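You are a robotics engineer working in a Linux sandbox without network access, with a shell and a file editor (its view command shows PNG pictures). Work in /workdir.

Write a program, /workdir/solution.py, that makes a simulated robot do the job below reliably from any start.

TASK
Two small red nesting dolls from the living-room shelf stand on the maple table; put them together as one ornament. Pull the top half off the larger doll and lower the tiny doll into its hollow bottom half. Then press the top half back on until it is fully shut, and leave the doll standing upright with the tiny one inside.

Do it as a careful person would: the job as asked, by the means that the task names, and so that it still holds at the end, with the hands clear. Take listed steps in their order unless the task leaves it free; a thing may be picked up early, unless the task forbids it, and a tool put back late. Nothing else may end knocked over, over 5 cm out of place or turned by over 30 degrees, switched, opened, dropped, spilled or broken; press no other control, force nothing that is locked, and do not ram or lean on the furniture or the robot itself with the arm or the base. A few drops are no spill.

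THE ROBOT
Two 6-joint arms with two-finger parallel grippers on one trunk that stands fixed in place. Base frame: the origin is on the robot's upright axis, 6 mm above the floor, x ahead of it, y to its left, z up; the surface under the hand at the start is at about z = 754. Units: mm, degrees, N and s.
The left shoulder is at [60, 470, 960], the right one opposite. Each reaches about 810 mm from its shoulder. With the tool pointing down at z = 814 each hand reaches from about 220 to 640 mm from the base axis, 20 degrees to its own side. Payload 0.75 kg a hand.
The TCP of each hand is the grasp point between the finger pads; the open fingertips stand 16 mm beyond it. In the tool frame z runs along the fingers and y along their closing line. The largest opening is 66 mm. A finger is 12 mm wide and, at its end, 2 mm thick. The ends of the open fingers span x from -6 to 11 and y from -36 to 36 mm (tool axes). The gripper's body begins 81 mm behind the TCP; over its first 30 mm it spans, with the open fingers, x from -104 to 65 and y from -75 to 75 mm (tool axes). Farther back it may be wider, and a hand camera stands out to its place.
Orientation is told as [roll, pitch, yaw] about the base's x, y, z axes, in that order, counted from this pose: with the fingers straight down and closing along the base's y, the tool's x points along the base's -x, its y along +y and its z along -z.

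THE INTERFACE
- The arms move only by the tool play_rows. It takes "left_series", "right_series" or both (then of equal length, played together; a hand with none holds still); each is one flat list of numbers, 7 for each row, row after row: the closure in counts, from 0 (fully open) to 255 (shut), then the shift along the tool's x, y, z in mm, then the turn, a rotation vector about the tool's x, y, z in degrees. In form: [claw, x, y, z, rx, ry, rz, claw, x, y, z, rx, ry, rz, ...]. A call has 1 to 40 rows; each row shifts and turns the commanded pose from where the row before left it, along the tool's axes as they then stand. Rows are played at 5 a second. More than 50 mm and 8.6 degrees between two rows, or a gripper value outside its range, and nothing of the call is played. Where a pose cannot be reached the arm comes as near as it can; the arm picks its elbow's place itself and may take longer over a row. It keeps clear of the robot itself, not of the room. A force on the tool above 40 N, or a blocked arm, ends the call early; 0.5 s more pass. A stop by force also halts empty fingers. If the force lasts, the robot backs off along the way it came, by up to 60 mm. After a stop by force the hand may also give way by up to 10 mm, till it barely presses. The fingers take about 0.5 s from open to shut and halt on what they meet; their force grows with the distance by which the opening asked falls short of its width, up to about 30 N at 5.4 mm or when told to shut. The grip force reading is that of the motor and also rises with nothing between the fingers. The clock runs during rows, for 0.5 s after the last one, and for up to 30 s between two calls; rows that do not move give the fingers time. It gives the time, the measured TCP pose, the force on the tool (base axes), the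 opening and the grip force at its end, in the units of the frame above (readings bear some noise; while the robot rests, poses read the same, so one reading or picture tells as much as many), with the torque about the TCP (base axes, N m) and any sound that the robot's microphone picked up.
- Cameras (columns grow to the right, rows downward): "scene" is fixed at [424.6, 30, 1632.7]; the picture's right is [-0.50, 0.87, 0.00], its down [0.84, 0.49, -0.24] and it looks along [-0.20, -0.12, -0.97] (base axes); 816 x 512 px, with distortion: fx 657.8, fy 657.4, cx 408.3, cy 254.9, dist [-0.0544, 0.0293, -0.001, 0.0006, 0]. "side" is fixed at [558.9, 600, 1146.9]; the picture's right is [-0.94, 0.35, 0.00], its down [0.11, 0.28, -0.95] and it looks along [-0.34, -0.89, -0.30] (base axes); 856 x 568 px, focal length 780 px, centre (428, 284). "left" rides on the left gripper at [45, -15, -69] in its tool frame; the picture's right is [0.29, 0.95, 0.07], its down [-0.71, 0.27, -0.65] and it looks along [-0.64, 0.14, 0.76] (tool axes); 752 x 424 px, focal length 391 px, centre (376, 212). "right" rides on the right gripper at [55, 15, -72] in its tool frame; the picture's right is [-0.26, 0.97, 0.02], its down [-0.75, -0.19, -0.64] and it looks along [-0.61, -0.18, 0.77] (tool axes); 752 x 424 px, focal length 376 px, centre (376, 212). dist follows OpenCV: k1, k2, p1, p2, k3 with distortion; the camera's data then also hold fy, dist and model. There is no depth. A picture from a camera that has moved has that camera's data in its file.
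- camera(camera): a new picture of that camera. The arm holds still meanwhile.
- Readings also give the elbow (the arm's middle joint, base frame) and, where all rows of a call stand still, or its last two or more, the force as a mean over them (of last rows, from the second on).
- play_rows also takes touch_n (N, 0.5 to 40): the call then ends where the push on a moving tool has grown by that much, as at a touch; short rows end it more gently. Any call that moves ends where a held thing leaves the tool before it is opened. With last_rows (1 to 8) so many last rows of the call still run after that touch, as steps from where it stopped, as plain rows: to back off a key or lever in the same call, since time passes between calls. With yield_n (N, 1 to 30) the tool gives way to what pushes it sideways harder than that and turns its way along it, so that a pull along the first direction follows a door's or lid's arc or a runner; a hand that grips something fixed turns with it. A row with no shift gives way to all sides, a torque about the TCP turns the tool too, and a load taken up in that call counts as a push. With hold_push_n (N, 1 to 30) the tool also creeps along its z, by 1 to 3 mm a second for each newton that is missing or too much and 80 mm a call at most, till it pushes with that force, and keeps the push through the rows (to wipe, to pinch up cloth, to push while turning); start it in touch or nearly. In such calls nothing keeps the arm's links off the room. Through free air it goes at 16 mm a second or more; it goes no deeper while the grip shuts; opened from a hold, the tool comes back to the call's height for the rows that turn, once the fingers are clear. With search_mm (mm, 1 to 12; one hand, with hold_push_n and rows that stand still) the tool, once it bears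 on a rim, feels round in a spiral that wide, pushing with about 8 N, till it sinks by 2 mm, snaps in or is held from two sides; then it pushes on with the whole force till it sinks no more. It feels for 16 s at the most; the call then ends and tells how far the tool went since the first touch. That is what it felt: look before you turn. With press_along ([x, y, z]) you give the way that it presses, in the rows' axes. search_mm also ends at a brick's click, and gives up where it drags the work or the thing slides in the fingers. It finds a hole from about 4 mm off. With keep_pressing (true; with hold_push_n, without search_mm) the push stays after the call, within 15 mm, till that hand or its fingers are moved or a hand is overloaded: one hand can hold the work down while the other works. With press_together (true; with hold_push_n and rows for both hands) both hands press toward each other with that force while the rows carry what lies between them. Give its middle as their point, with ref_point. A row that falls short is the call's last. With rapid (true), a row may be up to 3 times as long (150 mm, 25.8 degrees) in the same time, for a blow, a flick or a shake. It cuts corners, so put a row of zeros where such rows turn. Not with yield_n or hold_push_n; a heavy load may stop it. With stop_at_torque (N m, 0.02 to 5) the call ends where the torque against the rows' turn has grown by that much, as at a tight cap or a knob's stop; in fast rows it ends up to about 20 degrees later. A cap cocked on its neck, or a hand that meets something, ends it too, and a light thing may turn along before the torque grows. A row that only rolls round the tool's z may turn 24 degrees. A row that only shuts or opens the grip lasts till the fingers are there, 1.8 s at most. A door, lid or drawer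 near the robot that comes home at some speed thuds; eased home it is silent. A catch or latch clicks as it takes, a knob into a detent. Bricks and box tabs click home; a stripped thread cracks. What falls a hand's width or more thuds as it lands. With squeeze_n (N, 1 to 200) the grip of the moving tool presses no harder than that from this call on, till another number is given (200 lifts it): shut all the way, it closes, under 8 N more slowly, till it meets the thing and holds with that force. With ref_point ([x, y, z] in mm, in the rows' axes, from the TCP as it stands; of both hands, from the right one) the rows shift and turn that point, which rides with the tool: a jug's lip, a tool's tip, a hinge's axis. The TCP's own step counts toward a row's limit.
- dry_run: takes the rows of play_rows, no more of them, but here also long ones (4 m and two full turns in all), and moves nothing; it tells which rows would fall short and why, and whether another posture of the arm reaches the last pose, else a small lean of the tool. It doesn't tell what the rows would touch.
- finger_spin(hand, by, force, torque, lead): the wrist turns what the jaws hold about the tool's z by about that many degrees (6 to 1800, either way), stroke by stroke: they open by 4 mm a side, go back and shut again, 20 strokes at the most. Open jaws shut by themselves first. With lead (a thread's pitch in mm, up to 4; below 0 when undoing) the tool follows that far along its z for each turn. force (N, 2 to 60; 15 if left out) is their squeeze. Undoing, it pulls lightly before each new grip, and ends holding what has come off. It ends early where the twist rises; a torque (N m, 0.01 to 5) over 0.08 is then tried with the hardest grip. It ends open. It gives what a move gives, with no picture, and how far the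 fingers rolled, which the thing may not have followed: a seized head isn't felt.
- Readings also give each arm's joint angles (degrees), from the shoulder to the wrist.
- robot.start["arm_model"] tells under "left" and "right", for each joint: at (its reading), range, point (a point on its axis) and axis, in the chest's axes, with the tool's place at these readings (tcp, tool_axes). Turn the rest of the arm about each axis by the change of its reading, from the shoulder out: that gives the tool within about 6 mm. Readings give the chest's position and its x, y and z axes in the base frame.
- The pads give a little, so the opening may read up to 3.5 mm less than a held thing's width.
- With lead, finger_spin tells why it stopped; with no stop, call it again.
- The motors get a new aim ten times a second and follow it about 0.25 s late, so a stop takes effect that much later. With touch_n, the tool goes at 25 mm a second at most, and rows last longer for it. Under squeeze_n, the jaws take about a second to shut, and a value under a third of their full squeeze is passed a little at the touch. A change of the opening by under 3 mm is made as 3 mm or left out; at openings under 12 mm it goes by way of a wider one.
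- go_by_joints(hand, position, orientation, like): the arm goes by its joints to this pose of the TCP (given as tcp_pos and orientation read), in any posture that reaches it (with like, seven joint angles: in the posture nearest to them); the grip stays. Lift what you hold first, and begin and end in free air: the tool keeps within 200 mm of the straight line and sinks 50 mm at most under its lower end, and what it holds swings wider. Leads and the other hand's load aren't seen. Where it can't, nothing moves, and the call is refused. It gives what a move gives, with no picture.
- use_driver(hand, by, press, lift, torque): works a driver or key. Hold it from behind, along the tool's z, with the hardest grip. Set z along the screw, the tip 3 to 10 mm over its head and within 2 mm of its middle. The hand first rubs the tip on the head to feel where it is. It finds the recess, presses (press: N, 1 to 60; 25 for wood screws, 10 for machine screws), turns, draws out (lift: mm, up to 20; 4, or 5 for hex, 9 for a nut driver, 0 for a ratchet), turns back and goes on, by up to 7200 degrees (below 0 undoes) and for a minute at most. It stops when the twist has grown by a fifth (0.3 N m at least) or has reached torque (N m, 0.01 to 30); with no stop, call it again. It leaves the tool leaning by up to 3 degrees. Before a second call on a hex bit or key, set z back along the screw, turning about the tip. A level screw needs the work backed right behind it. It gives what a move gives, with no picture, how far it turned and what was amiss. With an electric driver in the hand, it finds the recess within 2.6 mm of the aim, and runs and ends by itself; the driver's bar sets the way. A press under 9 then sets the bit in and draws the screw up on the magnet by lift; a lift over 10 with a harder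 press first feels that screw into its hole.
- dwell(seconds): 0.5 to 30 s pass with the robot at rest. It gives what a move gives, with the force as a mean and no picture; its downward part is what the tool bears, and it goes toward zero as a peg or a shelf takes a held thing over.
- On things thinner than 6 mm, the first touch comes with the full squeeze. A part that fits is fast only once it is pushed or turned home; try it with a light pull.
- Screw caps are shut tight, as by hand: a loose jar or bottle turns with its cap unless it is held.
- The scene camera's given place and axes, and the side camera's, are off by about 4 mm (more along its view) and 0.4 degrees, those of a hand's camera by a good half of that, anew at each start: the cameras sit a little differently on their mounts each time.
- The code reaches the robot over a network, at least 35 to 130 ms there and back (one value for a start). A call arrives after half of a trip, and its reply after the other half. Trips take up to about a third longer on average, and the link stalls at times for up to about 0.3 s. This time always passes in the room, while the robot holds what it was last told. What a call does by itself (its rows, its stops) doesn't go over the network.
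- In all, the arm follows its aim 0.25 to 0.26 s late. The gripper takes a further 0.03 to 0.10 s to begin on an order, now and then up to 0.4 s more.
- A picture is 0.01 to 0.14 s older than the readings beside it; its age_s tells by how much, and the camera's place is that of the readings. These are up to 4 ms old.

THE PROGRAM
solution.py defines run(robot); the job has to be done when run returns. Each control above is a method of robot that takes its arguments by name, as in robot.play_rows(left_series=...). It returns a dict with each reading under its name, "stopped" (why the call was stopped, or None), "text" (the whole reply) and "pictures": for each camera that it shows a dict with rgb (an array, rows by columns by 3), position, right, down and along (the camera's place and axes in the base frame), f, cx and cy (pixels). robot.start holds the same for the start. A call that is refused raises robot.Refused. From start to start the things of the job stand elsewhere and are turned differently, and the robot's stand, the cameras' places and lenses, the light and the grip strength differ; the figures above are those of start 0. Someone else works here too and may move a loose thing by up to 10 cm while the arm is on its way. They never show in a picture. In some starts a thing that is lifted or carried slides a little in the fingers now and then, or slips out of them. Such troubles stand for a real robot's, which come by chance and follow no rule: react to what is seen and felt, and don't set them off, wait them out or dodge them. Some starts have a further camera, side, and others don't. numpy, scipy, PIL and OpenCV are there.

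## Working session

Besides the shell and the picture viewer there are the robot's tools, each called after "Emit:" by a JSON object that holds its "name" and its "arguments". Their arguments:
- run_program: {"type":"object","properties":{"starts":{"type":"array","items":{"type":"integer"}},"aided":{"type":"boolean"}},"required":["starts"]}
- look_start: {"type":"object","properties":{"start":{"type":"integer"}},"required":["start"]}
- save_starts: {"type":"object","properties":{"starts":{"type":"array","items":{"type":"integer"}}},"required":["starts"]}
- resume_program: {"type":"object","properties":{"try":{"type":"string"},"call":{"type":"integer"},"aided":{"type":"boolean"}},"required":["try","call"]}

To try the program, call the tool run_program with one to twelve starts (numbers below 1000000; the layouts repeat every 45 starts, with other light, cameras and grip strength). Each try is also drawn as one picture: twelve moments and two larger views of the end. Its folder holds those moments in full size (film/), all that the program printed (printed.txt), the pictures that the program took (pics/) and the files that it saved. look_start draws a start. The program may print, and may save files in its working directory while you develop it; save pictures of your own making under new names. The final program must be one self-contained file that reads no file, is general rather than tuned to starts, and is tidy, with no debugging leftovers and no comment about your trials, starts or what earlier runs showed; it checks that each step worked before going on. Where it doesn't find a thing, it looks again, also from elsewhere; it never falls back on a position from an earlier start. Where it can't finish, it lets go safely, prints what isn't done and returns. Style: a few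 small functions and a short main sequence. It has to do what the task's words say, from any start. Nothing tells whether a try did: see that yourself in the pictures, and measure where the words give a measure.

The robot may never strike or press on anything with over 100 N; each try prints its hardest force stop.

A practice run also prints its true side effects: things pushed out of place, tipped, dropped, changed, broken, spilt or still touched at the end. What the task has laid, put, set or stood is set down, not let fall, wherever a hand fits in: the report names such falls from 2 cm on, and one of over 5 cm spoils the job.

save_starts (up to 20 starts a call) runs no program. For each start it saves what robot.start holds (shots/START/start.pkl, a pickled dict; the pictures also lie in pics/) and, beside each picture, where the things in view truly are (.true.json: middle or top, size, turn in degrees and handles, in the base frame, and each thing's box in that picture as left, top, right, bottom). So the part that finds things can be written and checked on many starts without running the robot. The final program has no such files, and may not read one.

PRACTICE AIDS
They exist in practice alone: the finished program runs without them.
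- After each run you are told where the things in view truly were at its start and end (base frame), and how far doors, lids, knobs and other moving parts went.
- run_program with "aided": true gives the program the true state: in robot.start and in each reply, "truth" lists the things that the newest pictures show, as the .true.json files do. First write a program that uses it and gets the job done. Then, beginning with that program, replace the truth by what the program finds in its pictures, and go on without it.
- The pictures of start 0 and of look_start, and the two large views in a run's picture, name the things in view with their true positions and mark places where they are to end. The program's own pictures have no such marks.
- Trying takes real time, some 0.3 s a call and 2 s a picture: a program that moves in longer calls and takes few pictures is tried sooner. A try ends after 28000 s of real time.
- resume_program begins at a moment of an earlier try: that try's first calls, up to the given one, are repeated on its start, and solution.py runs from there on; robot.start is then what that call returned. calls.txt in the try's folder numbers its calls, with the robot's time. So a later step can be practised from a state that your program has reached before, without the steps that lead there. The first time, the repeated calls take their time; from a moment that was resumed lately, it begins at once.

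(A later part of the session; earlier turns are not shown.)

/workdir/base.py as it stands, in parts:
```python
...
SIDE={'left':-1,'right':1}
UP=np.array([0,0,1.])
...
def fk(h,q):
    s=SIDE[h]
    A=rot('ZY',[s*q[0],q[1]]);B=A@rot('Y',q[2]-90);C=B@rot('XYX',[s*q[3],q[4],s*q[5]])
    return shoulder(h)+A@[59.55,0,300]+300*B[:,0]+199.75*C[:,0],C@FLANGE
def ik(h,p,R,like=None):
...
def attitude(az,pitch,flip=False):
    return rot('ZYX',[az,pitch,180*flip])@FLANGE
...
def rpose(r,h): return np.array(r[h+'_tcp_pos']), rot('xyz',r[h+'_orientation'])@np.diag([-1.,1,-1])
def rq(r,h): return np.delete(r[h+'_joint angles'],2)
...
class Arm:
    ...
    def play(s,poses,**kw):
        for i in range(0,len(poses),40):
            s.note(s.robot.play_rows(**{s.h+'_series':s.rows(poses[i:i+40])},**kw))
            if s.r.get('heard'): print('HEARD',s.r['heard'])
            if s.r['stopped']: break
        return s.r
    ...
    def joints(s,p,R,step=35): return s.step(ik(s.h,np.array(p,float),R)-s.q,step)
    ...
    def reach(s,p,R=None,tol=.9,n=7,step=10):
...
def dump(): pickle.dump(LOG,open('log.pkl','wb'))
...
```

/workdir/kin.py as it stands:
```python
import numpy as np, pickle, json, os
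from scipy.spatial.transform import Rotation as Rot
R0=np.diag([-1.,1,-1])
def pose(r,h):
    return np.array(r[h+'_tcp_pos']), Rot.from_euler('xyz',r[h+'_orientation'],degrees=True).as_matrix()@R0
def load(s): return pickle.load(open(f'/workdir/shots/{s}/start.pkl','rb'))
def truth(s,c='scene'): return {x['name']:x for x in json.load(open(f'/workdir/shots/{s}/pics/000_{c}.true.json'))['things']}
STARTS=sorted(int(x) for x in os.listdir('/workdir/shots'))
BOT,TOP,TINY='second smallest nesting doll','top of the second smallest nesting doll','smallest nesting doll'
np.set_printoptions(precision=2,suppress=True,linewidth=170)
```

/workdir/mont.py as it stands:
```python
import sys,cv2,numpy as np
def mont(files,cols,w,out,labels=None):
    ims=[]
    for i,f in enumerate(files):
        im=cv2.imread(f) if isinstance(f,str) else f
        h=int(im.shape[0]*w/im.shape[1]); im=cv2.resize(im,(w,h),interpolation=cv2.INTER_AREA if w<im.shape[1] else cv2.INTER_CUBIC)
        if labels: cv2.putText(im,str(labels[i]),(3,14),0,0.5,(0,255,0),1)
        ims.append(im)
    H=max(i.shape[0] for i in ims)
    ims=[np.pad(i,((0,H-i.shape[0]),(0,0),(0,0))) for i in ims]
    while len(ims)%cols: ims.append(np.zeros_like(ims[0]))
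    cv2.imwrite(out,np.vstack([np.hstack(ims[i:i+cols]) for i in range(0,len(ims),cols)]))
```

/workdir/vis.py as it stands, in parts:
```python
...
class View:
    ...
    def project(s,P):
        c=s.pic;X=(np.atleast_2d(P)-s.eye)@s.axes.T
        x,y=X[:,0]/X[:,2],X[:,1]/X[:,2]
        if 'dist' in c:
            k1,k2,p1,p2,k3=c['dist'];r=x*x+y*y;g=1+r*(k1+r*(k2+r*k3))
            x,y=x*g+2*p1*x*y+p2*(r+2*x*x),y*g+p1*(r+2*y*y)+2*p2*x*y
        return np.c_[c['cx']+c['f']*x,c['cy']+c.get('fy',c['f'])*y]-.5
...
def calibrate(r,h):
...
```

```bash
cd /workdir && python3 - <<'EOF'
exec(open('base.py').read())
o=pickle.load(open(f'runs/024_start5/ramp.pkl','rb'))[179:]
np.set_printoptions(precision=2,suppress=True,linewidth=200,floatmode='fixed')
for i,x in enumerate(o[40:]):
    print(i,'cmd',x[2]-o[0][2],'lead',x[2]-x[5],x[4]-o[0][4])
EOF
```

```text
0 cmd [0.00 0.00 0.00 0.00 0.00 0.00] lead [-0.21 -0.50 -0.29  0.32  0.05 -0.53] [0.60 0.30 0.90]
1 cmd [-0.01 -0.01  0.07  0.10 -0.04 -0.12] lead [-0.22 -0.51 -0.21  0.42  0.02 -0.64] [0.60 0.30 0.90]
2 cmd [-0.02 -0.03  0.15  0.20 -0.08 -0.23] lead [-0.23 -0.53 -0.14  0.52 -0.02 -0.66] [0.60 0.30 0.90]
3 cmd [-0.03 -0.04  0.22  0.30 -0.11 -0.35] lead [-0.24 -0.54 -0.06  0.53 -0.06 -0.57] [0.50 0.50 1.10]
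4 cmd [-0.04 -0.05  0.29  0.40 -0.15 -0.46] lead [-0.25 -0.55  0.01  0.63 -0.09 -0.69] [0.50 0.50 1.10]
5 cmd [-0.05 -0.07  0.37  0.51 -0.19 -0.58] lead [-0.16 -0.57  0.08  0.33 -0.13 -0.41] [0.90 0.40 1.40]
6 cmd [-0.06 -0.08  0.44  0.61 -0.22 -0.70] lead [-0.17 -0.58  0.16  0.43 -0.17 -0.52] [0.90 0.40 1.40]
7 cmd [-0.07 -0.09  0.51  0.71 -0.26 -0.81] lead [-0.18 -0.59  0.23  0.23 -0.21 -0.34] [0.90 0.50 1.20]
8 cmd [-0.08 -0.11  0.59  0.81 -0.30 -0.93] lead [-0.19 -0.61  0.30  0.33 -0.24 -0.46] [0.90 0.50 1.20]
9 cmd [-0.09 -0.12  0.66  0.91 -0.33 -1.05] lead [-0.20 -0.62  0.37  0.34 -0.28 -0.38] [1.00 0.50 1.30]
10 cmd [-0.10 -0.13  0.73  1.02 -0.37 -1.17] lead [-0.21 -0.63  0.35  0.14 -0.12 -0.19] [1.30 0.80 1.60]
11 cmd [-0.11 -0.15  0.81  1.12 -0.41 -1.29] lead [-0.22 -0.65  0.42  0.24 -0.15 -0.31] [1.30 0.80 1.60]
12 cmd [-0.12 -0.16  0.88  1.22 -0.44 -1.40] lead [-0.23 -0.66  0.49  0.35 -0.19 -0.43] [1.30 0.80 1.60]
13 cmd [-0.13 -0.17  0.95  1.33 -0.48 -1.52] lead [-0.24 -0.67  0.57  0.45 -0.22 -0.55] [1.30 0.80 1.60]
14 cmd [-0.14 -0.18  1.02  1.43 -0.52 -1.64] lead [-0.25 -0.69  0.34  0.25 -0.26 -0.47] [ 0.30 -0.30 -0.50]
15 cmd [-0.15 -0.20  1.10  1.53 -0.55 -1.76] lead [-0.26 -0.70  0.41  0.36 -0.20 -0.59] [ 0.30 -0.40 -0.50]
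16 cmd [-0.16 -0.21  1.17  1.64 -0.59 -1.88] lead [-0.27 -0.71  0.48  0.46 -0.23 -0.71] [ 0.30 -0.40 -0.50]
17 cmd [-0.17 -0.22  1.24  1.74 -0.62 -2.00] lead [-0.28 -0.72  0.55  0.57 -0.27 -0.83] [ 0.30 -0.40 -0.50]
18 cmd [-0.18 -0.24  1.31  1.85 -0.66 -2.12] lead [-0.29 -0.74  0.63  0.67 -0.30 -0.95] [ 0.30 -0.40 -0.50]
19 cmd [-0.19 -0.25  1.38  1.95 -0.69 -2.24] lead [-0.20 -0.75  0.60  0.58 -0.34 -0.77] [ 1.10 -0.90 -0.40]
20 cmd [-0.20 -0.26  1.46  2.06 -0.73 -2.36] lead [-0.21 -0.76  0.67  0.58 -0.37 -0.79] [ 1.10 -1.00 -0.60]
21 cmd [-0.21 -0.27  1.53  2.16 -0.76 -2.48] lead [-0.22 -0.77  0.74  0.69 -0.41 -0.91] [ 1.10 -1.00 -0.60]
22 cmd [-0.22 -0.28  1.60  2.27 -0.80 -2.60] lead [-0.23 -0.78  0.81  0.79 -0.45 -1.03] [ 1.10 -1.00 -0.60]
23 cmd [-0.23 -0.30  1.67  2.38 -0.83 -2.73] lead [-0.24 -0.80  0.88  0.70 -0.38 -0.85] [ 1.30 -0.80 -0.40]
24 cmd [-0.24 -0.31  1.74  2.48 -0.87 -2.85] lead [-0.25 -0.81  0.96  0.81 -0.41 -0.97] [ 1.30 -0.80 -0.40]
25 cmd [-0.25 -0.32  1.81  2.59 -0.90 -2.97] lead [-0.26 -0.82  0.53  0.51 -0.25 -0.69] [ 0.10 -1.70 -3.20]
26 cmd [-0.24 -0.31  1.74  2.48 -0.87 -2.85] lead [-0.25 -0.81  0.46  0.41 -0.21 -0.57] [ 0.10 -1.70 -3.20]
27 cmd [-0.23 -0.30  1.67  2.38 -0.83 -2.73] lead [-0.24 -0.80  0.38  0.30 -0.18 -0.45] [ 0.10 -1.70 -3.20]
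28 cmd [-0.22 -0.28  1.60  2.27 -0.80 -2.60] lead [-0.23 -0.78  0.31  0.19 -0.15 -0.33] [ 0.20 -1.80 -3.30]
29 cmd [-0.21 -0.27  1.53  2.16 -0.76 -2.48] lead [-0.22 -0.77  0.24  0.09 -0.11 -0.21] [ 0.20 -1.80 -3.30]
30 cmd [-0.20 -0.26  1.46  2.06 -0.73 -2.36] lead [-0.21 -0.76  0.17 -0.02 -0.07 -0.09] [ 0.20 -1.80 -3.30]
31 cmd [-0.19 -0.25  1.38  1.95 -0.69 -2.24] lead [-0.20 -0.75  0.10  0.48 -0.04 -0.47] [ 0.30 -2.70 -3.40]
32 cmd [-0.18 -0.24  1.31  1.85 -0.66 -2.12] lead [-0.19 -0.74  0.03  0.37 -0.00 -0.35] [ 0.30 -2.70 -3.40]
33 cmd [-0.17 -0.22  1.24  1.74 -0.62 -2.00] lead [-0.18 -0.72 -0.05  0.27  0.03 -0.23] [ 0.30 -2.70 -3.40]
34 cmd [-0.16 -0.21  1.17  1.64 -0.59 -1.88] lead [-0.17 -0.71 -0.12  0.36  0.07 -0.31] [ 0.30 -2.90 -3.60]
35 cmd [-0.15 -0.20  1.10  1.53 -0.55 -1.76] lead [-0.16 -0.70 -0.19  0.26  0.10 -0.19] [ 0.40 -2.90 -3.60]
36 cmd [-0.14 -0.18  1.02  1.43 -0.52 -1.64] lead [-0.15 -0.69 -0.26  0.15  0.14 -0.07] [ 0.40 -2.90 -3.60]
37 cmd [-0.13 -0.17  0.95  1.33 -0.48 -1.52] lead [-0.14 -0.67 -0.33  0.15  0.18 -0.25] [ 0.40 -3.00 -3.70]
38 cmd [-0.12 -0.16  0.88  1.22 -0.44 -1.40] lead [-0.13 -0.66 -0.41  0.15  0.11 -0.13] [ 0.20 -3.10 -3.90]
39 cmd [-0.11 -0.15  0.81  1.12 -0.41 -1.29] lead [-0.12 -0.65 -0.48  0.04  0.15 -0.01] [ 0.20 -3.20 -3.90]
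40 cmd [-0.10 -0.13  0.73  1.02 -0.37 -1.17] lead [-0.11 -0.63 -0.55 -0.06  0.18  0.11] [ 0.20 -3.10 -3.90]
41 cmd [-0.09 -0.12  0.66  0.91 -0.33 -1.05] lead [-0.10 -0.62 -0.53  0.14  0.12 -0.18] [ 0.50 -3.20 -3.60]
42 cmd [-0.08 -0.11  0.59  0.81 -0.30 -0.93] lead [-0.09 -0.61 -0.60  0.13  0.16 -0.06] [ 0.50 -3.20 -3.60]
43 cmd [-0.07 -0.09  0.51  0.71 -0.26 -0.81] lead [-0.08 -0.59 -0.67  0.03  0.19  0.06] [ 0.50 -3.20 -3.60]
44 cmd [-0.06 -0.08  0.44  0.61 -0.22 -0.70] lead [-0.07 -0.58 -0.44  0.23  0.23 -0.22] [ 1.50 -2.40 -2.20]
45 cmd [-0.05 -0.07  0.37  0.51 -0.19 -0.58] lead [-0.06 -0.57 -0.52  0.13  0.17 -0.11] [ 1.50 -2.40 -2.10]
46 cmd [-0.04 -0.05  0.29  0.40 -0.15 -0.46] lead [-0.05 -0.55 -0.49  0.23  0.21 -0.29] [ 1.70 -2.20 -1.60]
47 cmd [-0.03 -0.04  0.22  0.30 -0.11 -0.35] lead [-0.04 -0.54 -0.46  0.33  0.14 -0.37] [ 1.90 -1.80 -0.90]
48 cmd [-0.02 -0.03  0.15  0.20 -0.08 -0.23] lead [-0.03 -0.53 -0.44  0.22  0.18 -0.26] [ 2.00 -1.70 -0.70]
49 cmd [-0.01 -0.01  0.07  0.10 -0.04 -0.12] lead [-0.02 -0.51 -0.51  0.12  0.22 -0.14] [ 2.00 -1.70 -0.70]
50 cmd [0.00 0.00 0.00 0.00 0.00 0.00] lead [-0.01 -0.50 -0.59  0.02  0.25 -0.03] [ 2.00 -1.70 -0.70]
```

```bash
cd /workdir && cat > e.py <<'EOF'
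def run(robot):
    T=Arm(robot,'right',claw=130);np.set_printoptions(precision=1,floatmode='fixed',sign=' ')
    T.joints([460,50,830],attitude(72,45));T.reach(np.array([460,50,830.]),attitude(72,45));q0=rq(T.r,'right')
    def go(*rows):
        r=robot.play_rows(right_series=[x for row in rows for x in [130,*row]]);return rq(r,'right')-q0
    Z=[0]*6
    print('zero');[print(go(Z),go(Z)) for i in range(3)]
    print('roll 2');[print(go([0,0,0,0,0,2],Z,Z),go([0,0,0,0,0,-2],Z,Z)) for i in range(6)]
    print('roll 2 in 10');[print(go(*[[0,0,0,0,0,.2]]*10,Z,Z),go(*[[0,0,0,0,0,-.2]]*10,Z,Z)) for i in range(4)]
    print('x 5');[print(go([5,0,0,0,0,0],Z,Z),go([-5,0,0,0,0,0],Z,Z)) for i in range(6)]
    print('roll 1 on');[print(go([0,0,0,0,0,1],Z,Z),go([0,0,0,0,0,1],Z,Z)) for i in range(6)]
    print('roll .3 on');[print(go([0,0,0,0,0,.3],Z,Z),go([0,0,0,0,0,.3],Z,Z)) for i in range(6)]
    print('roll .3 to and fro');[print(go([0,0,0,0,0,-.3],Z,Z),go([0,0,0,0,0,.3],Z,Z)) for i in range(6)]
EOF
cat base.py e.py > solution.py
```

```text
(no output)
```

Emit:
{"name": "run_program", "arguments": {"starts": [5], "aided": true}}

```text
start 5: the program ran to its end; ended at 111 s after 77 calls; force stops 0; side effects: none; picture: runs/025_start5/film.png
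truly, at the start (base frame, mm): second smallest nesting doll middle [446.0, 92.0, 780.0], turned 103.0 degrees; smallest nesting doll middle [366.0, 51.0, 785.0], turned 51.0 degrees; top of the second smallest nesting doll middle [446.0, 92.0, 808.0], turned 103.0 degrees; tea timer middle [637.0, 326.0, 828.0], turned 46.0 degrees; poetry book middle [632.0, -234.0, 798.0], turned 49.0 degrees; travel book middle [632.0, -234.0, 777.0], turned 62.0 degrees; tumbler middle [628.0, 419.0, 811.0], turned 40.0 degrees
truly, at the end (base frame, mm): second smallest nesting doll middle [446.0, 92.0, 780.0], turned 103.0 degrees; smallest nesting doll middle [366.0, 51.0, 785.0], turned 51.0 degrees; top of the second smallest nesting doll middle [446.0, 92.0, 808.0], turned 103.0 degrees; poetry book middle [632.0, -234.0, 798.0], turned 49.0 degrees; travel book middle [632.0, -234.0, 777.0], turned 62.0 degrees; tea timer middle [637.0, 326.0, 828.0], turned 46.0 degrees; tumbler middle [628.0, 419.0, 811.0], turned 40.0 degrees; wooden tray middle [898.0, 96.0, 796.0], turned 95.0 degrees
zero
[ 0.0  0.0  0.0  0.0  0.0  0.0] [ 0.0  0.0  0.0  0.0  0.0  0.0]
[ 0.0  0.0  0.0  0.0  0.0  0.0] [ 0.0  0.0  0.0  0.0  0.0  0.0]
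[ 0.0  0.0  0.0  0.0  0.0  0.0] [ 0.0  0.0  0.0  0.0  0.0  0.0]
roll 2
[ 0.0  0.0  0.3 -0.5 -0.1  2.5] [ 0.0  0.0  0.3 -0.2 -0.1  0.8]
[ 0.0  0.0  0.3 -0.1 -0.1  1.6] [ 0.0  0.0  0.3 -0.2 -0.2  0.6]
[ 0.0  0.0  0.6 -0.3 -0.5  2.3] [ 0.0  0.0  0.6  0.2 -0.5 -0.1]
[ 0.0  0.0  0.6 -1.1 -0.3  3.1] [ 0.0  0.0  0.6  0.3 -0.3  0.0]
[ 0.0  0.0  0.6 -0.7 -0.2  2.6] [ 0.0  0.0  0.6 -0.1 -0.2  0.4]
[ 0.0  0.0  0.6 -0.8 -0.1  2.9] [ 0.0  0.0  0.6  0.1 -0.1  0.1]
roll 2 in 10
[ 0.0  0.0  0.6 -0.9 -0.3  2.5] [ 0.0  0.0  0.6  0.0 -0.2  0.2]
[ 0.0  0.0  0.6 -0.5 -0.2  2.5] [ 0.0  0.0  0.6 -0.8 -0.2  1.2]
[ 0.0  0.0  0.6 -0.6 -0.2  2.3] [ 0.0  0.0  0.6 -0.2 -0.2  0.6]
[ 0.0  0.0  0.6 -1.2 -0.3  3.0] [ 0.0  0.0  0.6  0.5 -0.3  0.0]
x 5
[-0.1  0.0  1.5  2.2 -0.8 -2.0] [-0.1 -0.1  1.2  0.5 -0.6 -0.3]
[-0.1 -0.1  1.2  0.8 -0.6 -0.7] [-0.1 -0.1  0.8 -0.9 -0.1  1.0]
[-0.1  0.0  1.0  0.6 -0.3 -0.6] [-0.1 -0.1  0.7 -0.9 -0.1  1.1]
[-0.1  0.0  1.1  0.5 -0.3 -0.4] [-0.1 -0.1  1.0 -0.6 -0.2  0.7]
[-0.1 -0.1  1.3  0.9 -0.5 -0.9] [-0.1 -0.1  1.1 -0.1 -0.3  0.2]
[-0.1  0.0  1.5  1.7 -1.0 -1.8] [ 0.0  0.0  1.4  0.1 -0.9  0.0]
roll 1 on
[ 0.0 -0.1  1.2 -0.8 -0.5  1.7] [ 0.0 -0.1  0.9 -0.2 -0.2  2.1]
[ 0.0 -0.1  0.9 -1.1 -0.2  4.1] [ 0.0 -0.1  0.9 -0.3 -0.1  4.2]
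[ 0.0 -0.1  0.8 -1.2 -0.1  6.1] [ 0.0 -0.1  0.8  0.1 -0.3  5.9]
[ 0.0 -0.1  0.8 -0.2 -0.3  7.2] [ 0.0 -0.1  0.8 -0.7 -0.3  8.8]
[ 0.0 -0.1  0.8  0.3 -0.3  8.8] [ 0.0 -0.1  0.8 -0.1 -0.3 10.3]
[ 0.0 -0.1  0.8  0.0 -0.2 10.9] [ 0.0 -0.1  0.8 -0.5 -0.2 12.4]
roll .3 on
[ 0.0 -0.1  0.8 -0.5 -0.2 12.9] [ 0.0 -0.1  0.8 -0.5 -0.2 12.9]
[ 0.0 -0.1  0.8 -0.5 -0.3 13.2] [ 0.0 -0.1  0.8 -0.5 -0.3 13.5]
[ 0.0 -0.1  0.8 -0.6 -0.2 14.3] [ 0.0 -0.1  0.8 -0.6 -0.2 14.3]
[ 0.0 -0.1  0.8 -0.6 -0.2 14.6] [ 0.0 -0.1  0.8 -0.6 -0.2 14.8]
[ 0.0 -0.1  0.8 -0.6 -0.2 14.8] [ 0.0 -0.1  0.7 -0.8  0.0 15.8]
[ 0.0 -0.1  0.7 -0.8  0.0 15.9] [ 0.0 -0.1  0.7 -0.8  0.0 16.1]
roll .3 to and fro
[ 0.0 -0.1  0.7 -0.7 -0.1 16.1] [ 0.0 -0.1  0.7 -0.7 -0.1 16.1]
[ 0.0 -0.1  0.7 -0.7 -0.1 16.1] [ 0.0 -0.1  0.7 -0.7 -0.1 16.1]
[ 0.0 -0.1  0.7 -0.7 -0.1 16.1] [ 0.0 -0.1  0.7 -0.7 -0.1 16.1]
[ 0.0 -0.1  0.7 -0.7 -0.1 16.1] [ 0.0 -0.1  0.7 -0.7 -0.1 16.1]
[ 0.0 -0.1  0.7 -0.7 -0.1 16.2] [ 0.0 -0.1  0.7 -0.8 -0.1 16.4]
[ 0.0 -0.1  0.7 -0.8 -0.1 16.4] [ 0.0 -0.1  0.6 -1.0 -0.1 16.6]
```

```bash
cd /workdir && cat > e.py <<'EOF'
def run(robot):
    T=Arm(robot,'right',claw=130)
    T.joints([460,50,830],attitude(72,45));T.reach(np.array([460,50,830.]),attitude(72,45));last=[rq(T.r,'right')]
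    def go(*rows):
        r=robot.play_rows(right_series=[x for row in rows for x in [130,*row]]);last.append(rq(r,'right'));return np.round((last[-1]-last[-2])*10).astype(int)
    Z=[0]*6;sg=1
    for j,sizes in ((5,(.05,.1,.3,.45,.6)),(1,(.1,.3,.6,.9,1.5))):
      for st in sizes:
        for nz in (0,2):
            d=[0]*6;sg=-sg;d[j]=sg*st;D=np.array([go(d,*[Z]*nz) for i in range(16)])
            print(j,st,nz,'j3',*D[:,3],'| j5' if j==5 else '| j4',*D[:,5 if j==5 else 4])
EOF
cat base.py e.py > solution.py
```

```text
(no output)
```

Emit:
{"name": "run_program", "arguments": {"starts": [5,2], "aided": true}}

```text
start 5: the program ran to its end; ended at 341 s after 323 calls; force stops 0; side effects: none; picture: runs/026_start5/film.png
truly, at the start (base frame, mm): second smallest nesting doll middle [446.0, 92.0, 780.0], turned 103.0 degrees; smallest nesting doll middle [366.0, 51.0, 785.0], turned 51.0 degrees; top of the second smallest nesting doll middle [446.0, 92.0, 808.0], turned 103.0 degrees; tea timer middle [637.0, 326.0, 828.0], turned 46.0 degrees; poetry book middle [632.0, -234.0, 798.0], turned 49.0 degrees; travel book middle [632.0, -234.0, 777.0], turned 62.0 degrees; tumbler middle [628.0, 419.0, 811.0], turned 40.0 degrees
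truly, at the end (base frame, mm): second smallest nesting doll middle [446.0, 92.0, 780.0], turned 103.0 degrees; smallest nesting doll middle [366.0, 51.0, 785.0], turned 51.0 degrees; top of the second smallest nesting doll middle [446.0, 92.0, 808.0], turned 103.0 degrees; poetry book middle [632.0, -234.0, 798.0], turned 49.0 degrees; travel book middle [632.0, -234.0, 777.0], turned 62.0 degrees; tea timer middle [637.0, 326.0, 828.0], turned 46.0 degrees; tumbler middle [628.0, 419.0, 811.0], turned 40.0 degrees; wooden tray middle [898.0, 96.0, 796.0], turned 95.0 degrees
5 0.05 0 j3 0 0 0 0 0 0 0 0 0 0 -7 0 -2 -2 0 0 | j5 0 0 0 0 0 0 0 0 0 0 2 0 1 2 0 0
5 0.05 2 j3 -1 0 0 0 0 0 0 0 0 0 0 3 2 0 0 0 | j5 2 0 0 0 0 0 0 0 0 0 0 0 0 0 0 0
5 0.1 0 j3 0 0 0 2 0 3 0 0 0 0 1 -7 0 1 2 -1 | j5 0 0 -3 -1 0 -4 -1 0 0 0 -4 2 0 -3 -2 0
5 0.1 2 j3 0 0 0 -1 6 0 0 0 -5 0 0 0 0 8 1 0 | j5 0 0 0 1 0 0 0 0 9 0 0 0 0 -2 -1 0
5 0.3 0 j3 0 -8 1 1 2 4 -8 -1 0 7 1 -11 1 3 3 0 | j5 0 3 -3 -2 -6 -6 2 -1 0 -15 0 6 -1 -8 -6 -1
5 0.3 2 j3 0 0 -6 0 8 0 -2 -5 0 8 -2 0 -2 -4 0 8 | j5 0 0 10 0 0 0 5 8 0 0 5 0 5 8 0 0
5 0.45 0 j3 -7 0 4 1 -5 -3 1 3 0 6 -13 0 3 0 8 -1 | j5 3 -5 -10 0 -3 0 -5 -10 0 -14 8 -4 -10 0 -15 -1
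5 0.45 2 j3 0 -3 1 2 3 -8 0 0 2 3 0 4 -8 2 1 0 | j5 0 8 5 -1 5 12 5 0 1 0 9 0 11 1 9 0
5 0.6 0 j3 -1 -1 2 4 -10 7 1 -3 -3 4 5 -12 2 2 1 5 | j5 0 -4 -6 -13 4 -15 0 -10 0 -11 -13 8 -5 -8 -9 -11
5 0.6 2 j3 -11 0 0 0 2 1 0 0 0 0 0 0 5 3 0 0 | j5 14 5 5 5 6 4 7 3 8 7 6 5 2 0 9 9
1 0.1 0 j3 0 2 0 0 0 0 1 1 0 0 0 0 0 0 0 1 | j4 0 0 0 0 0 0 0 0 0 0 0 0 0 0 0 0
1 0.1 2 j3 0 0 0 0 0 0 0 0 0 0 0 0 0 0 0 0 | j4 0 0 0 0 0 0 0 0 0 0 0 0 0 0 0 0
1 0.3 0 j3 0 0 0 0 0 -1 -1 0 0 0 0 0 0 0 0 -2 | j4 0 0 0 0 0 0 0 0 1 1 0 0 1 0 0 1
1 0.3 2 j3 0 0 0 0 0 0 0 0 1 0 1 0 0 0 0 1 | j4 0 0 0 0 0 0 0 0 0 0 0 0 0 -1 0 -1
1 0.6 0 j3 0 0 1 0 0 0 0 0 0 -1 0 -1 -1 -1 0 0 | j4 0 0 0 0 0 0 0 0 1 1 0 1 1 2 0 0
1 0.6 2 j3 0 0 -1 1 1 0 0 0 0 0 0 0 0 0 0 0 | j4 0 0 0 0 0 0 0 0 0 0 -2 0 -1 -1 0 -1
1 0.9 0 j3 0 0 2 0 0 0 0 0 -1 -1 0 0 0 0 0 0 | j4 0 0 0 0 0 0 1 0 3 0 2 1 0 2 1 1
1 0.9 2 j3 0 0 0 0 -1 1 0 1 0 0 0 1 0 0 0 0 | j4 0 0 0 0 0 -2 0 -2 -1 -1 -1 -2 0 -1 -1 0
1 1.5 0 j3 0 0 0 0 0 -1 -2 0 0 -1 -1 -1 -1 0 0 0 | j4 0 0 0 1 2 2 2 1 2 3 2 2 1 2 2 1
1 1.5 2 j3 0 0 0 0 0 0 2 1 1 0 0 0 0 1 1 2 | j4 0 0 -1 -1 -2 -1 -3 -2 -2 -2 -2 -2 -1 -1 -2 -2

start 2: the program ran to its end; ended at 317 s after 322 calls; force stops 0; side effects: none; picture: runs/026_start2/film.png
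truly, at the start (base frame, mm): second smallest nesting doll middle [408.0, 71.0, 772.0], turned 102.0 degrees; smallest nesting doll middle [292.0, -84.0, 777.0], turned 177.0 degrees; top of the second smallest nesting doll middle [408.0, 71.0, 800.0], turned 102.0 degrees; poetry book middle [551.0, -196.0, 791.0], turned 114.0 degrees; travel book middle [551.0, -196.0, 770.0], turned 127.0 degrees; tumbler middle [496.0, 428.0, 804.0], turned 148.0 degrees; tea timer middle [654.0, 300.0, 820.0], turned 82.0 degrees
truly, at the end (base frame, mm): second smallest nesting doll middle [408.0, 71.0, 772.0], turned 102.0 degrees; smallest nesting doll middle [292.0, -84.0, 777.0], turned 177.0 degrees; top of the second smallest nesting doll middle [408.0, 71.0, 800.0], turned 102.0 degrees; poetry book middle [551.0, -196.0, 791.0], turned 114.0 degrees; travel book middle [551.0, -196.0, 770.0], turned 127.0 degrees; tea timer middle [654.0, 300.0, 820.0], turned 82.0 degrees; tumbler middle [496.0, 428.0, 804.0], turned 148.0 degrees; wooden tray middle [859.0, 44.0, 789.0], turned 90.0 degrees
5 0.05 0 j3 0 0 0 0 0 0 5 0 0 0 0 0 0 0 0 0 | j5 0 0 0 0 0 0 -11 0 0 0 0 0 0 0 0 0
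5 0.05 2 j3 0 0 0 0 0 0 0 0 0 0 0 0 0 0 0 3 | j5 0 0 0 0 0 0 0 0 0 0 0 2 0 0 0 0
5 0.1 0 j3 0 0 0 0 0 0 -2 -3 0 0 0 1 0 0 0 0 | j5 0 0 0 -1 0 0 -5 3 0 0 0 -5 -2 0 0 0
5 0.1 2 j3 0 0 0 0 -1 0 0 4 0 0 0 0 0 0 -1 0 | j5 0 0 0 0 3 0 0 2 0 0 0 0 0 0 6 0
5 0.3 0 j3 0 5 -6 0 3 1 -4 0 2 -1 3 0 -7 0 0 0 | j5 0 -12 5 0 -9 0 0 0 -8 0 -9 0 0 0 -5 -4
5 0.3 2 j3 -3 1 0 3 1 1 -6 0 3 6 0 -1 -3 -1 0 -6 | j5 4 0 0 3 5 0 10 0 0 0 0 6 9 3 0 10
5 0.45 0 j3 0 0 0 0 0 0 0 0 0 3 4 3 0 -1 -1 3 | j5 0 -5 -5 -4 -5 -5 -5 -4 -6 -8 -3 -11 -1 -5 -6 -9
5 0.45 2 j3 -1 0 -1 -1 -3 -1 3 -6 2 0 4 -5 2 2 -3 -3 | j5 5 6 6 6 8 3 0 10 4 0 2 10 5 0 11 9
5 0.6 0 j3 1 8 0 -7 3 -5 5 -7 6 -2 3 -1 1 1 0 0 | j5 -5 -15 -1 -1 -11 0 -14 3 -14 -3 -8 -7 -7 -7 -7 0
5 0.6 2 j3 0 0 -4 3 3 -7 12 -7 -5 5 -6 0 12 -4 -4 3 | j5 0 5 10 1 5 12 -3 10 11 4 11 4 -4 9 9 3
1 0.1 0 j3 0 0 0 0 0 0 0 0 0 0 0 0 0 0 0 0 | j4 0 0 0 1 0 0 0 0 0 0 0 2 0 0 0 0
1 0.1 2 j3 0 0 0 0 0 0 0 0 0 0 0 0 0 0 0 0 | j4 0 0 0 0 0 0 0 0 0 0 0 0 0 0 0 0
1 0.3 0 j3 0 0 0 0 0 0 0 -3 0 0 0 0 0 0 0 0 | j4 0 0 0 0 0 0 0 2 0 0 0 0 1 0 0 1
1 0.3 2 j3 0 0 0 0 0 1 0 0 0 0 0 0 0 1 0 0 | j4 0 0 0 0 0 0 0 0 0 -1 0 0 0 -1 0 0
1 0.6 0 j3 0 0 -1 0 0 0 0 0 0 0 0 -1 0 0 0 0 | j4 0 0 0 0 0 1 0 0 1 1 0 2 0 0 2 1
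1 0.6 2 j3 0 0 0 0 0 -1 0 0 1 0 0 1 0 0 0 1 | j4 0 0 0 0 -1 0 0 0 -2 -1 0 -2 0 -1 0 -2
1 0.9 0 j3 0 0 0 0 0 -2 0 -1 1 0 0 -1 0 0 -2 0 | j4 0 0 0 0 2 1 0 3 0 0 2 3 0 1 2 0
1 0.9 2 j3 0 0 0 0 0 0 1 1 0 1 0 0 0 0 1 0 | j4 0 0 0 0 0 0 -2 -2 -1 -2 0 -2 0 -1 -2 -1
1 1.5 0 j3 1 0 0 0 -1 0 -1 -2 0 0 0 -1 -1 0 -2 0 | j4 0 0 0 2 2 2 2 3 1 2 2 1 2 2 2 2
1 1.5 2 j3 0 0 2 0 0 0 0 0 1 1 2 0 0 0 2 0 | j4 0 0 -2 -1 -2 -2 -1 -2 -2 -2 -3 -1 -2 -1 -3 -1
```

```bash
cd /workdir && cat > e.py <<'EOF'
def run(robot):
    T=Arm(robot,'right',claw=130);rng=np.random.default_rng(0)
    T.joints([440,20,850],attitude(85,45));T.reach(np.array([440,20,850.]),attitude(85,45));p0,R0=T.p,T.R;out=[]
    for mode,n in (('rot',300),('pos',200)):
        for i in range(n):
            if mode=='rot': P=(p0,Rot.from_rotvec(rng.uniform(-1.5,1.5,3),degrees=True).as_matrix()@R0)
            else: P=(p0+rng.uniform(-6,6,3),T.R)
            was=T.q;T.play([P]);out.append((mode,T.p,T.R,ik('right',T.p,T.R,T.q),was,T.q,rq(T.r,'right')))
    pickle.dump(out,open('ramp.pkl','wb'))
EOF
cat base.py e.py > solution.py
```

```text
(no output)
```

Emit:
{"name": "run_program", "arguments": {"starts": [5], "aided": true}}

```text
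start 5: the program ran to its end; ended at 436 s after 502 calls; force stops 0; side effects: none; picture: runs/027_start5/film.png
truly, at the start (base frame, mm): second smallest nesting doll middle [446.0, 92.0, 780.0], turned 103.0 degrees; smallest nesting doll middle [366.0, 51.0, 785.0], turned 51.0 degrees; top of the second smallest nesting doll middle [446.0, 92.0, 808.0], turned 103.0 degrees; tea timer middle [637.0, 326.0, 828.0], turned 46.0 degrees; poetry book middle [632.0, -234.0, 798.0], turned 49.0 degrees; travel book middle [632.0, -234.0, 777.0], turned 62.0 degrees; tumbler middle [628.0, 419.0, 811.0], turned 40.0 degrees
truly, at the end (base frame, mm): second smallest nesting doll middle [446.0, 92.0, 780.0], turned 103.0 degrees; smallest nesting doll middle [366.0, 51.0, 785.0], turned 51.0 degrees; top of the second smallest nesting doll middle [446.0, 92.0, 808.0], turned 103.0 degrees; poetry book middle [632.0, -234.0, 798.0], turned 49.0 degrees; travel book middle [632.0, -234.0, 777.0], turned 62.0 degrees; tea timer middle [637.0, 326.0, 828.0], turned 46.0 degrees; tumbler middle [628.0, 419.0, 811.0], turned 40.0 degrees
```

```bash
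cd /workdir && cat > an.py <<'EOF'
exec(open('base.py').read())
from mont import mont
o=pickle.load(open(f'runs/027_start5/ramp.pkl','rb'))
C=np.array([x[3] for x in o]);W=np.array([x[4] for x in o]);Q=np.array([x[5] for x in o]);print(C[0]);ims=[]
RES={}
for j in range(6):
    im=np.full((170,1500,3),255,np.uint8)
    for i in range(len(o)):
        m=Q[i,j]-W[i,j];cv2.circle(im,(i*3,int(85-(C[i,j]-Q[i,j])*50)),2,(0,0,255) if m>.15 else (255,0,0) if m<-.15 else (200,200,200),-1)
    ims.append(im)
    for name,sl in (('rot',np.s_[:300]),('pos',np.s_[300:])):
        m=(Q-W)[sl,j];L=(C-Q)[sl,j];ok=abs(m)>.15
        if ok.sum()<9: continue
        A=np.c_[np.ones(len(m)),np.sign(m),m];x=np.linalg.lstsq(A[ok],L[ok],rcond=None)[0];r=(L-A@x)*ok;RES[name,j]=r
        print(name,j,ok.sum(),'sag,band,lag',x,'std',r[ok].std().round(3))
mont(ims,1,1500,'pics/m.png',range(6))
R0=o[0][2]
X={'rot':np.array([Rot.from_matrix(x[2]@R0.T).as_rotvec(degrees=True) for x in o[:300]]),'pos':np.array([x[1]-o[0][1] for x in o[300:]])}
Y={'rot':np.array([Rot.from_matrix(x[2]@fk('right',x[4])[1].T).as_rotvec(degrees=True) for x in o[:300]]),'pos':np.array([x[1]-fk('right',x[4])[0] for x in o[300:]])}
for (name,j),r in RES.items():
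    for tag,U in (('abs',X),('rel',Y)):
        f=np.arange(-3,3.01,.08) if name=='rot' else np.arange(-1.3,1.31,.025)
        E=[np.exp(2j*np.pi*np.outer(f,U[name][:,k])) for k in range(3)];S=abs((E[0][:,None]*E[1][None]*r)@E[2].T)**2/(r@r);i=np.unravel_index(S.argmax(),S.shape)
        print(name,j,tag,S.max().round(1),f[list(i)])
EOF
python3 an.py
```

```text
[ 44.15  41.46  79.24  54.22  32.85 -80.01]
rot 0 113 sag,band,lag [-0.01  0.2  -0.03] std 0.072
pos 0 110 sag,band,lag [ 0.01  0.19 -0.01] std 0.059
pos 1 15 sag,band,lag [-0.78  0.78  1.51] std 0.471
rot 2 196 sag,band,lag [0.   0.34 0.22] std 0.314
pos 2 141 sag,band,lag [0.08 0.39 0.15] std 0.264
rot 3 284 sag,band,lag [-0.1   0.09  0.09] std 0.317
pos 3 155 sag,band,lag [-0.07  0.07  0.13] std 0.153
rot 4 257 sag,band,lag [-0.14  0.14  0.11] std 0.211
pos 4 128 sag,band,lag [-0.3   0.21  0.05] std 0.122
rot 5 285 sag,band,lag [-0.    0.19  0.05] std 0.34
pos 5 165 sag,band,lag [-0.01  0.15  0.08] std 0.181
rot 0 abs 12.0 [-0.76  1.88  1.96]
rot 0 rel 12.9 [-1.88 -2.12  0.36]
pos 0 abs 13.9 [-0.85  0.12  0.92]
pos 0 rel 13.6 [ 0.9  -1.2   0.77]
pos 1 abs 5.4 [ 1.15  1.12 -0.85]
pos 1 rel 5.1 [ 1.22 -1.1  -0.43]
rot 2 abs 10.3 [ 1.64 -0.36 -2.12]
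rot 2 rel 17.1 [-0.12  0.12  0.04]
pos 2 abs 11.5 [-0.45 -0.    1.22]
pos 2 rel 12.4 [ 0.52 -0.9   0.95]
rot 3 abs 9.9 [-0.76 -1.56  0.68]
rot 3 rel 14.5 [1.88 0.44 0.04]
pos 3 abs 12.8 [-1.28  0.65 -0.43]
pos 3 rel 11.0 [ 0.35 -0.2  -0.83]
rot 4 abs 14.5 [-0.44 -1.16 -1.56]
rot 4 rel 13.0 [ 2.76  2.6  -2.6 ]
pos 4 abs 11.1 [-1.28 -0.03 -0.3 ]
pos 4 rel 12.0 [ 1.12 -0.43  0.42]
rot 5 abs 10.7 [ 1.08  0.68 -0.2 ]
rot 5 rel 11.3 [-1.48  1.4   1.8 ]
pos 5 abs 11.6 [-0.2  -0.38 -0.65]
pos 5 rel 11.4 [ 1.15 -0.25 -0.8 ]
```

View /workdir/pics/m.png

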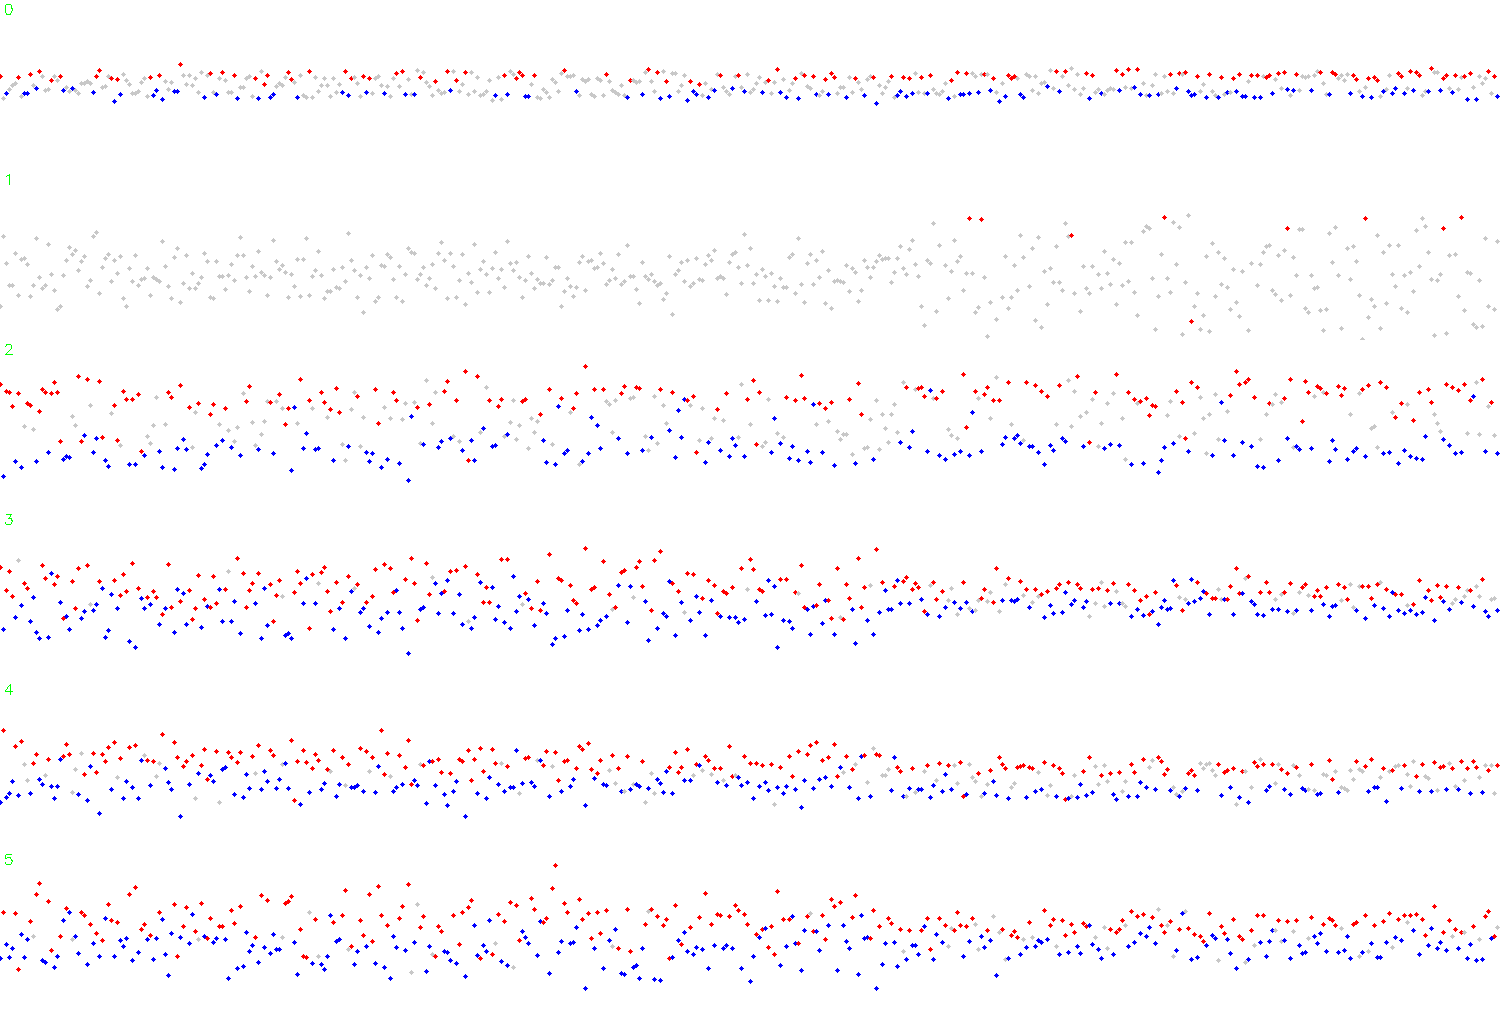

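```bash
cd /workdir && cat e_pull.py | head -40; grep -n "KJ" runs/01[6-9]_start0/solution.py runs/02[01]_start0/solution.py | cut -c1-260 | head; python3 - <<'EOF'
exec(open('base.py').read());exec(open('vis.py').read())
import kin
for h in SIDE:
    out=[]
    for s in kin.STARTS:
        r=kin.load(s);p,R=rpose(r,h);v=View(r['pictures'][h]);A=attitude(0,47)
        d=np.arange(0,60.);P=(np.array([9,0,16])-d[:,None]*(A.T@UP))@R.T+p;u=v.project(P)
        t=kin.truth(s);H=t[kin.TOP]['foot_top_z'][1]-t[kin.BOT]['foot_top_z'][0]
        out.append([*(R.T@(v.eye-p)),v.f,*u[0],d[(u[:,1]>0)].max(),H,np.ptp(t[kin.TINY]['foot_top_z'])/H,*calibrate(r,h)])
    out=np.array(out);print(h);print(np.percentile(out,[0,10,50,90,100],axis=0))
EOF
python3 -c "
from mont import mont
mont(['runs/022_start6/film/03_30s.png','runs/022_start5/film/03_*.png'.replace('03_*.png',[f for f in __import__('os').listdir('runs/022_start5/film') if f[:2]=='03'][0])],2,780,'pics/m.png')"
```

```text
def run(robot):
    t={x['name'][:3]:x for x in robot.start['truth']};d=np.r_[t['sec']['centre'][:2],t['sec']['foot_top_z'][0]];H=t['top']['foot_top_z'][1]-d[2]
    B=Arm(robot,'left',claw=50);T=Arm(robot,'right',claw=80)
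    for a in (B,T): a.cal=calibrate(robot.start,a.h)
    RB=attitude(-95,37);RT=attitude(85,37)
    g=lambda p,R,h,pad,D=np.eye(3),past=0:(p+D@(UP*h-R@np.array(pad)+past*unit(R[:,2]*[1,1,0])),D@R)
    back=np.array([.3,0,-1.])
    T.joints(*g(d,RT,.6*H,-60*back));p,D=fit(handview(robot,T),d,H)
    reach(T,*g(p,RT,.7*H,[0,0,30],D),1);pT,DT=fit(handview(robot,T),p,H,w0=25)
    T.line(T.p+[-20,-130,60])
    B.joints(*g(d,RB,.6*H,-60*back));p,D=fit(handview(robot,B),d,H)
    reach(B,*g(p,RB,.28*H,[0,0,40],D),1);p,D=fit(handview(robot,B),p,H,w0=25)
    reach(B,*g(p,RB,9,[9,0,16],D));p,D=fit(handview(robot,B),p,H,w0=15)
    reach(B,*g(p,RB,6,[9,0,16],D))
    B.grip(255,squeeze_n=5);B.show();B.grip(255,squeeze_n=200);v=handview(robot,B);tr(v.truth)
    T.line(*g(pT,RT,.7*H,[0,0,35],DT))
    reach(T,*g(pT,RT,.61*H,[9,0,16],DT,3));handview(robot,T)
    T.grip(255,squeeze_n=5);T.show();T.grip(255,squeeze_n=200);T.show();tr(handview(robot,T).truth);snap(robot,'side')
    qT=ik(T.h,T.p,T.R);qB=ik(B.h,B.p,B.R);dT=jac(T.h,qT)[2]/KJ;dB=jac(B.h,qB)[2]/KJ
    for F in range(6,40,3):
        both(T,B,[fk(T.h,qT+dT*F)]*2,[fk(B.h,qB-dB*max(0,F-12))]*2);r=T.r
        print(F,r['right_tcp_pos'],r['right_force'][2],r['right_grip_width'],r['right_finger_force'],r['left_tcp_pos'],r['left_grip_width'],r.get('heard',''),end='');t=handview(robot,B).truth;tr(t)
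        t={x['name'][:3]:x for x in t}
        if t['top']['centre'][2]-t['sec']['centre'][2]>40 or T.r['right_grip_width']<10: break
    handview(robot,T);snap(robot,'side')
    dump()
runs/017_start0/solution.py:201:KJ=np.array([3.8,2.5,5,.5,4,1])
runs/017_start0/solution.py:227:    qT=ik(T.h,T.p,T.R);qB=ik(B.h,B.p,B.R);dT=jac(T.h,qT)[2]/KJ;dB=jac(B.h,qB)[2]/KJ;t0=T.pos;b0=B.pos
runs/018_start0/solution.py:201:KJ=np.array([3.8,2.5,5,.5,4,1])
runs/019_start0/solution.py:201:KJ=np.array([3.8,2.5,5,.5,4,1])
runs/020_start0/solution.py:201:KJ=np.array([3.8,2.5,5,.5,4,1])
runs/021_start0/solution.py:202:KJ=np.array([3.8,2.5,5,.5,4,1])Traceback (most recent call last):
  File "<stdin>", line 8, in <module>
KeyError: 'top of the second smallest nesting doll'
```

View /workdir/pics/m.png

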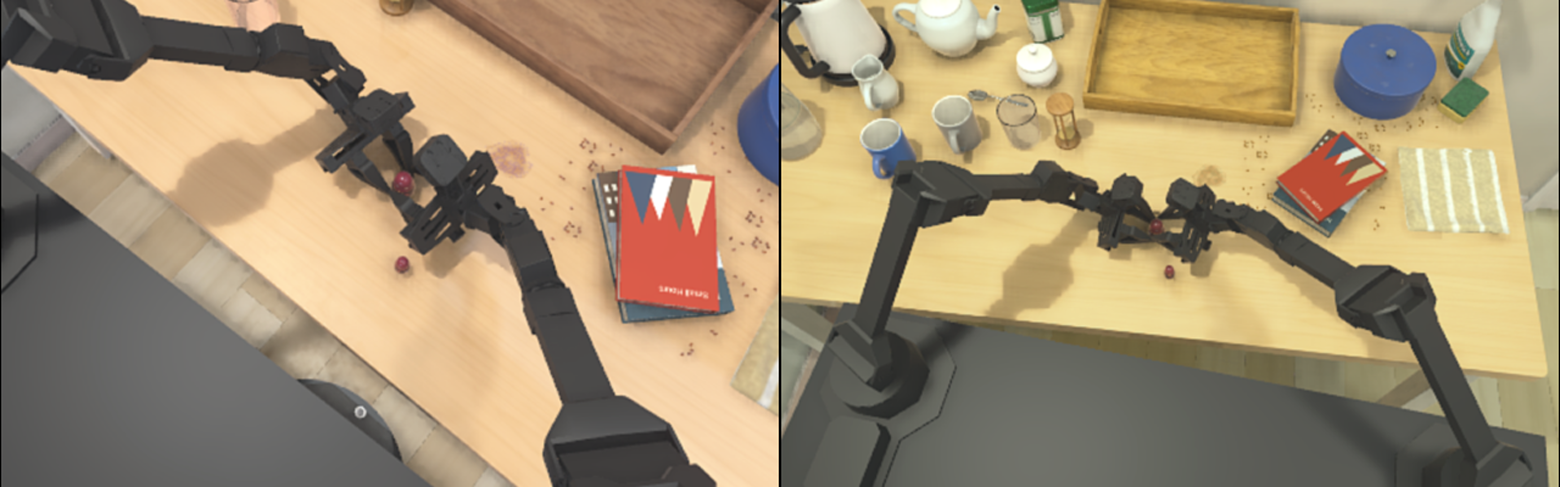

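```bash
cd /workdir && python3 - <<'EOF'
exec(open('base.py').read());exec(open('vis.py').read())
import kin
for h in SIDE:
    out=[]
    for s in kin.STARTS:
        r=kin.load(s);p,R=rpose(r,h);v=View(r['pictures'][h]);A=attitude(0,45)
        d=np.arange(0,60.);P=(np.array([9,0,16])-d[:,None]*(A.T@UP))@R.T+p;u=v.project(P)
        t=kin.truth(s)
        if kin.TOP not in t: continue
        H=t[kin.TOP]['foot_top_z'][1]-t[kin.BOT]['foot_top_z'][0]
        out.append([*(R.T@(v.eye-p)),v.f,*u[0],d[(u[:,1]>0)].max(),H,np.ptp(t[kin.TINY]['foot_top_z'])/H,*calibrate(r,h)])
    out=np.array(out);print(h);print(np.percentile(out,[0,10,50,90,100],axis=0))
EOF
```

```text
left
[[ 43.5  -20.02 -74.2  318.8  348.33  99.23  24.    51.     0.64  -4.36  -2.88  -7.96]
 [ 45.8  -18.24 -73.36 324.36 363.4  119.95  32.    52.     0.65  -1.68  -1.35  -4.45]
 [ 50.51 -14.41 -71.34 355.3  385.53 148.12  47.    56.     0.66   1.13   0.38  -1.16]
 [ 53.79  -9.99 -67.99 391.82 419.06 178.96  56.2   58.2    0.66   3.43   2.55   1.75]
 [ 56.54  -8.23 -67.41 403.9  426.26 188.13  59.    60.     0.67   5.     5.72   3.97]]
right
[[ 45.24   6.65 -75.81 318.2  328.9  105.04  26.    51.     0.64  -6.72  -3.55  -5.24]
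 [ 47.7    8.6  -74.9  325.5  337.77 118.7   33.    52.     0.65  -2.78  -2.17  -3.06]
 [ 52.23  13.84 -72.43 356.8  366.85 151.96  48.    56.     0.66  -0.53  -0.31   0.28]
 [ 55.28  18.74 -70.1  393.72 386.95 182.67  59.    58.2    0.66   1.51   1.47   2.67]
 [ 59.76  19.77 -69.37 403.8  407.65 189.33  59.    60.     0.67   3.5    2.37   5.3 ]]
```

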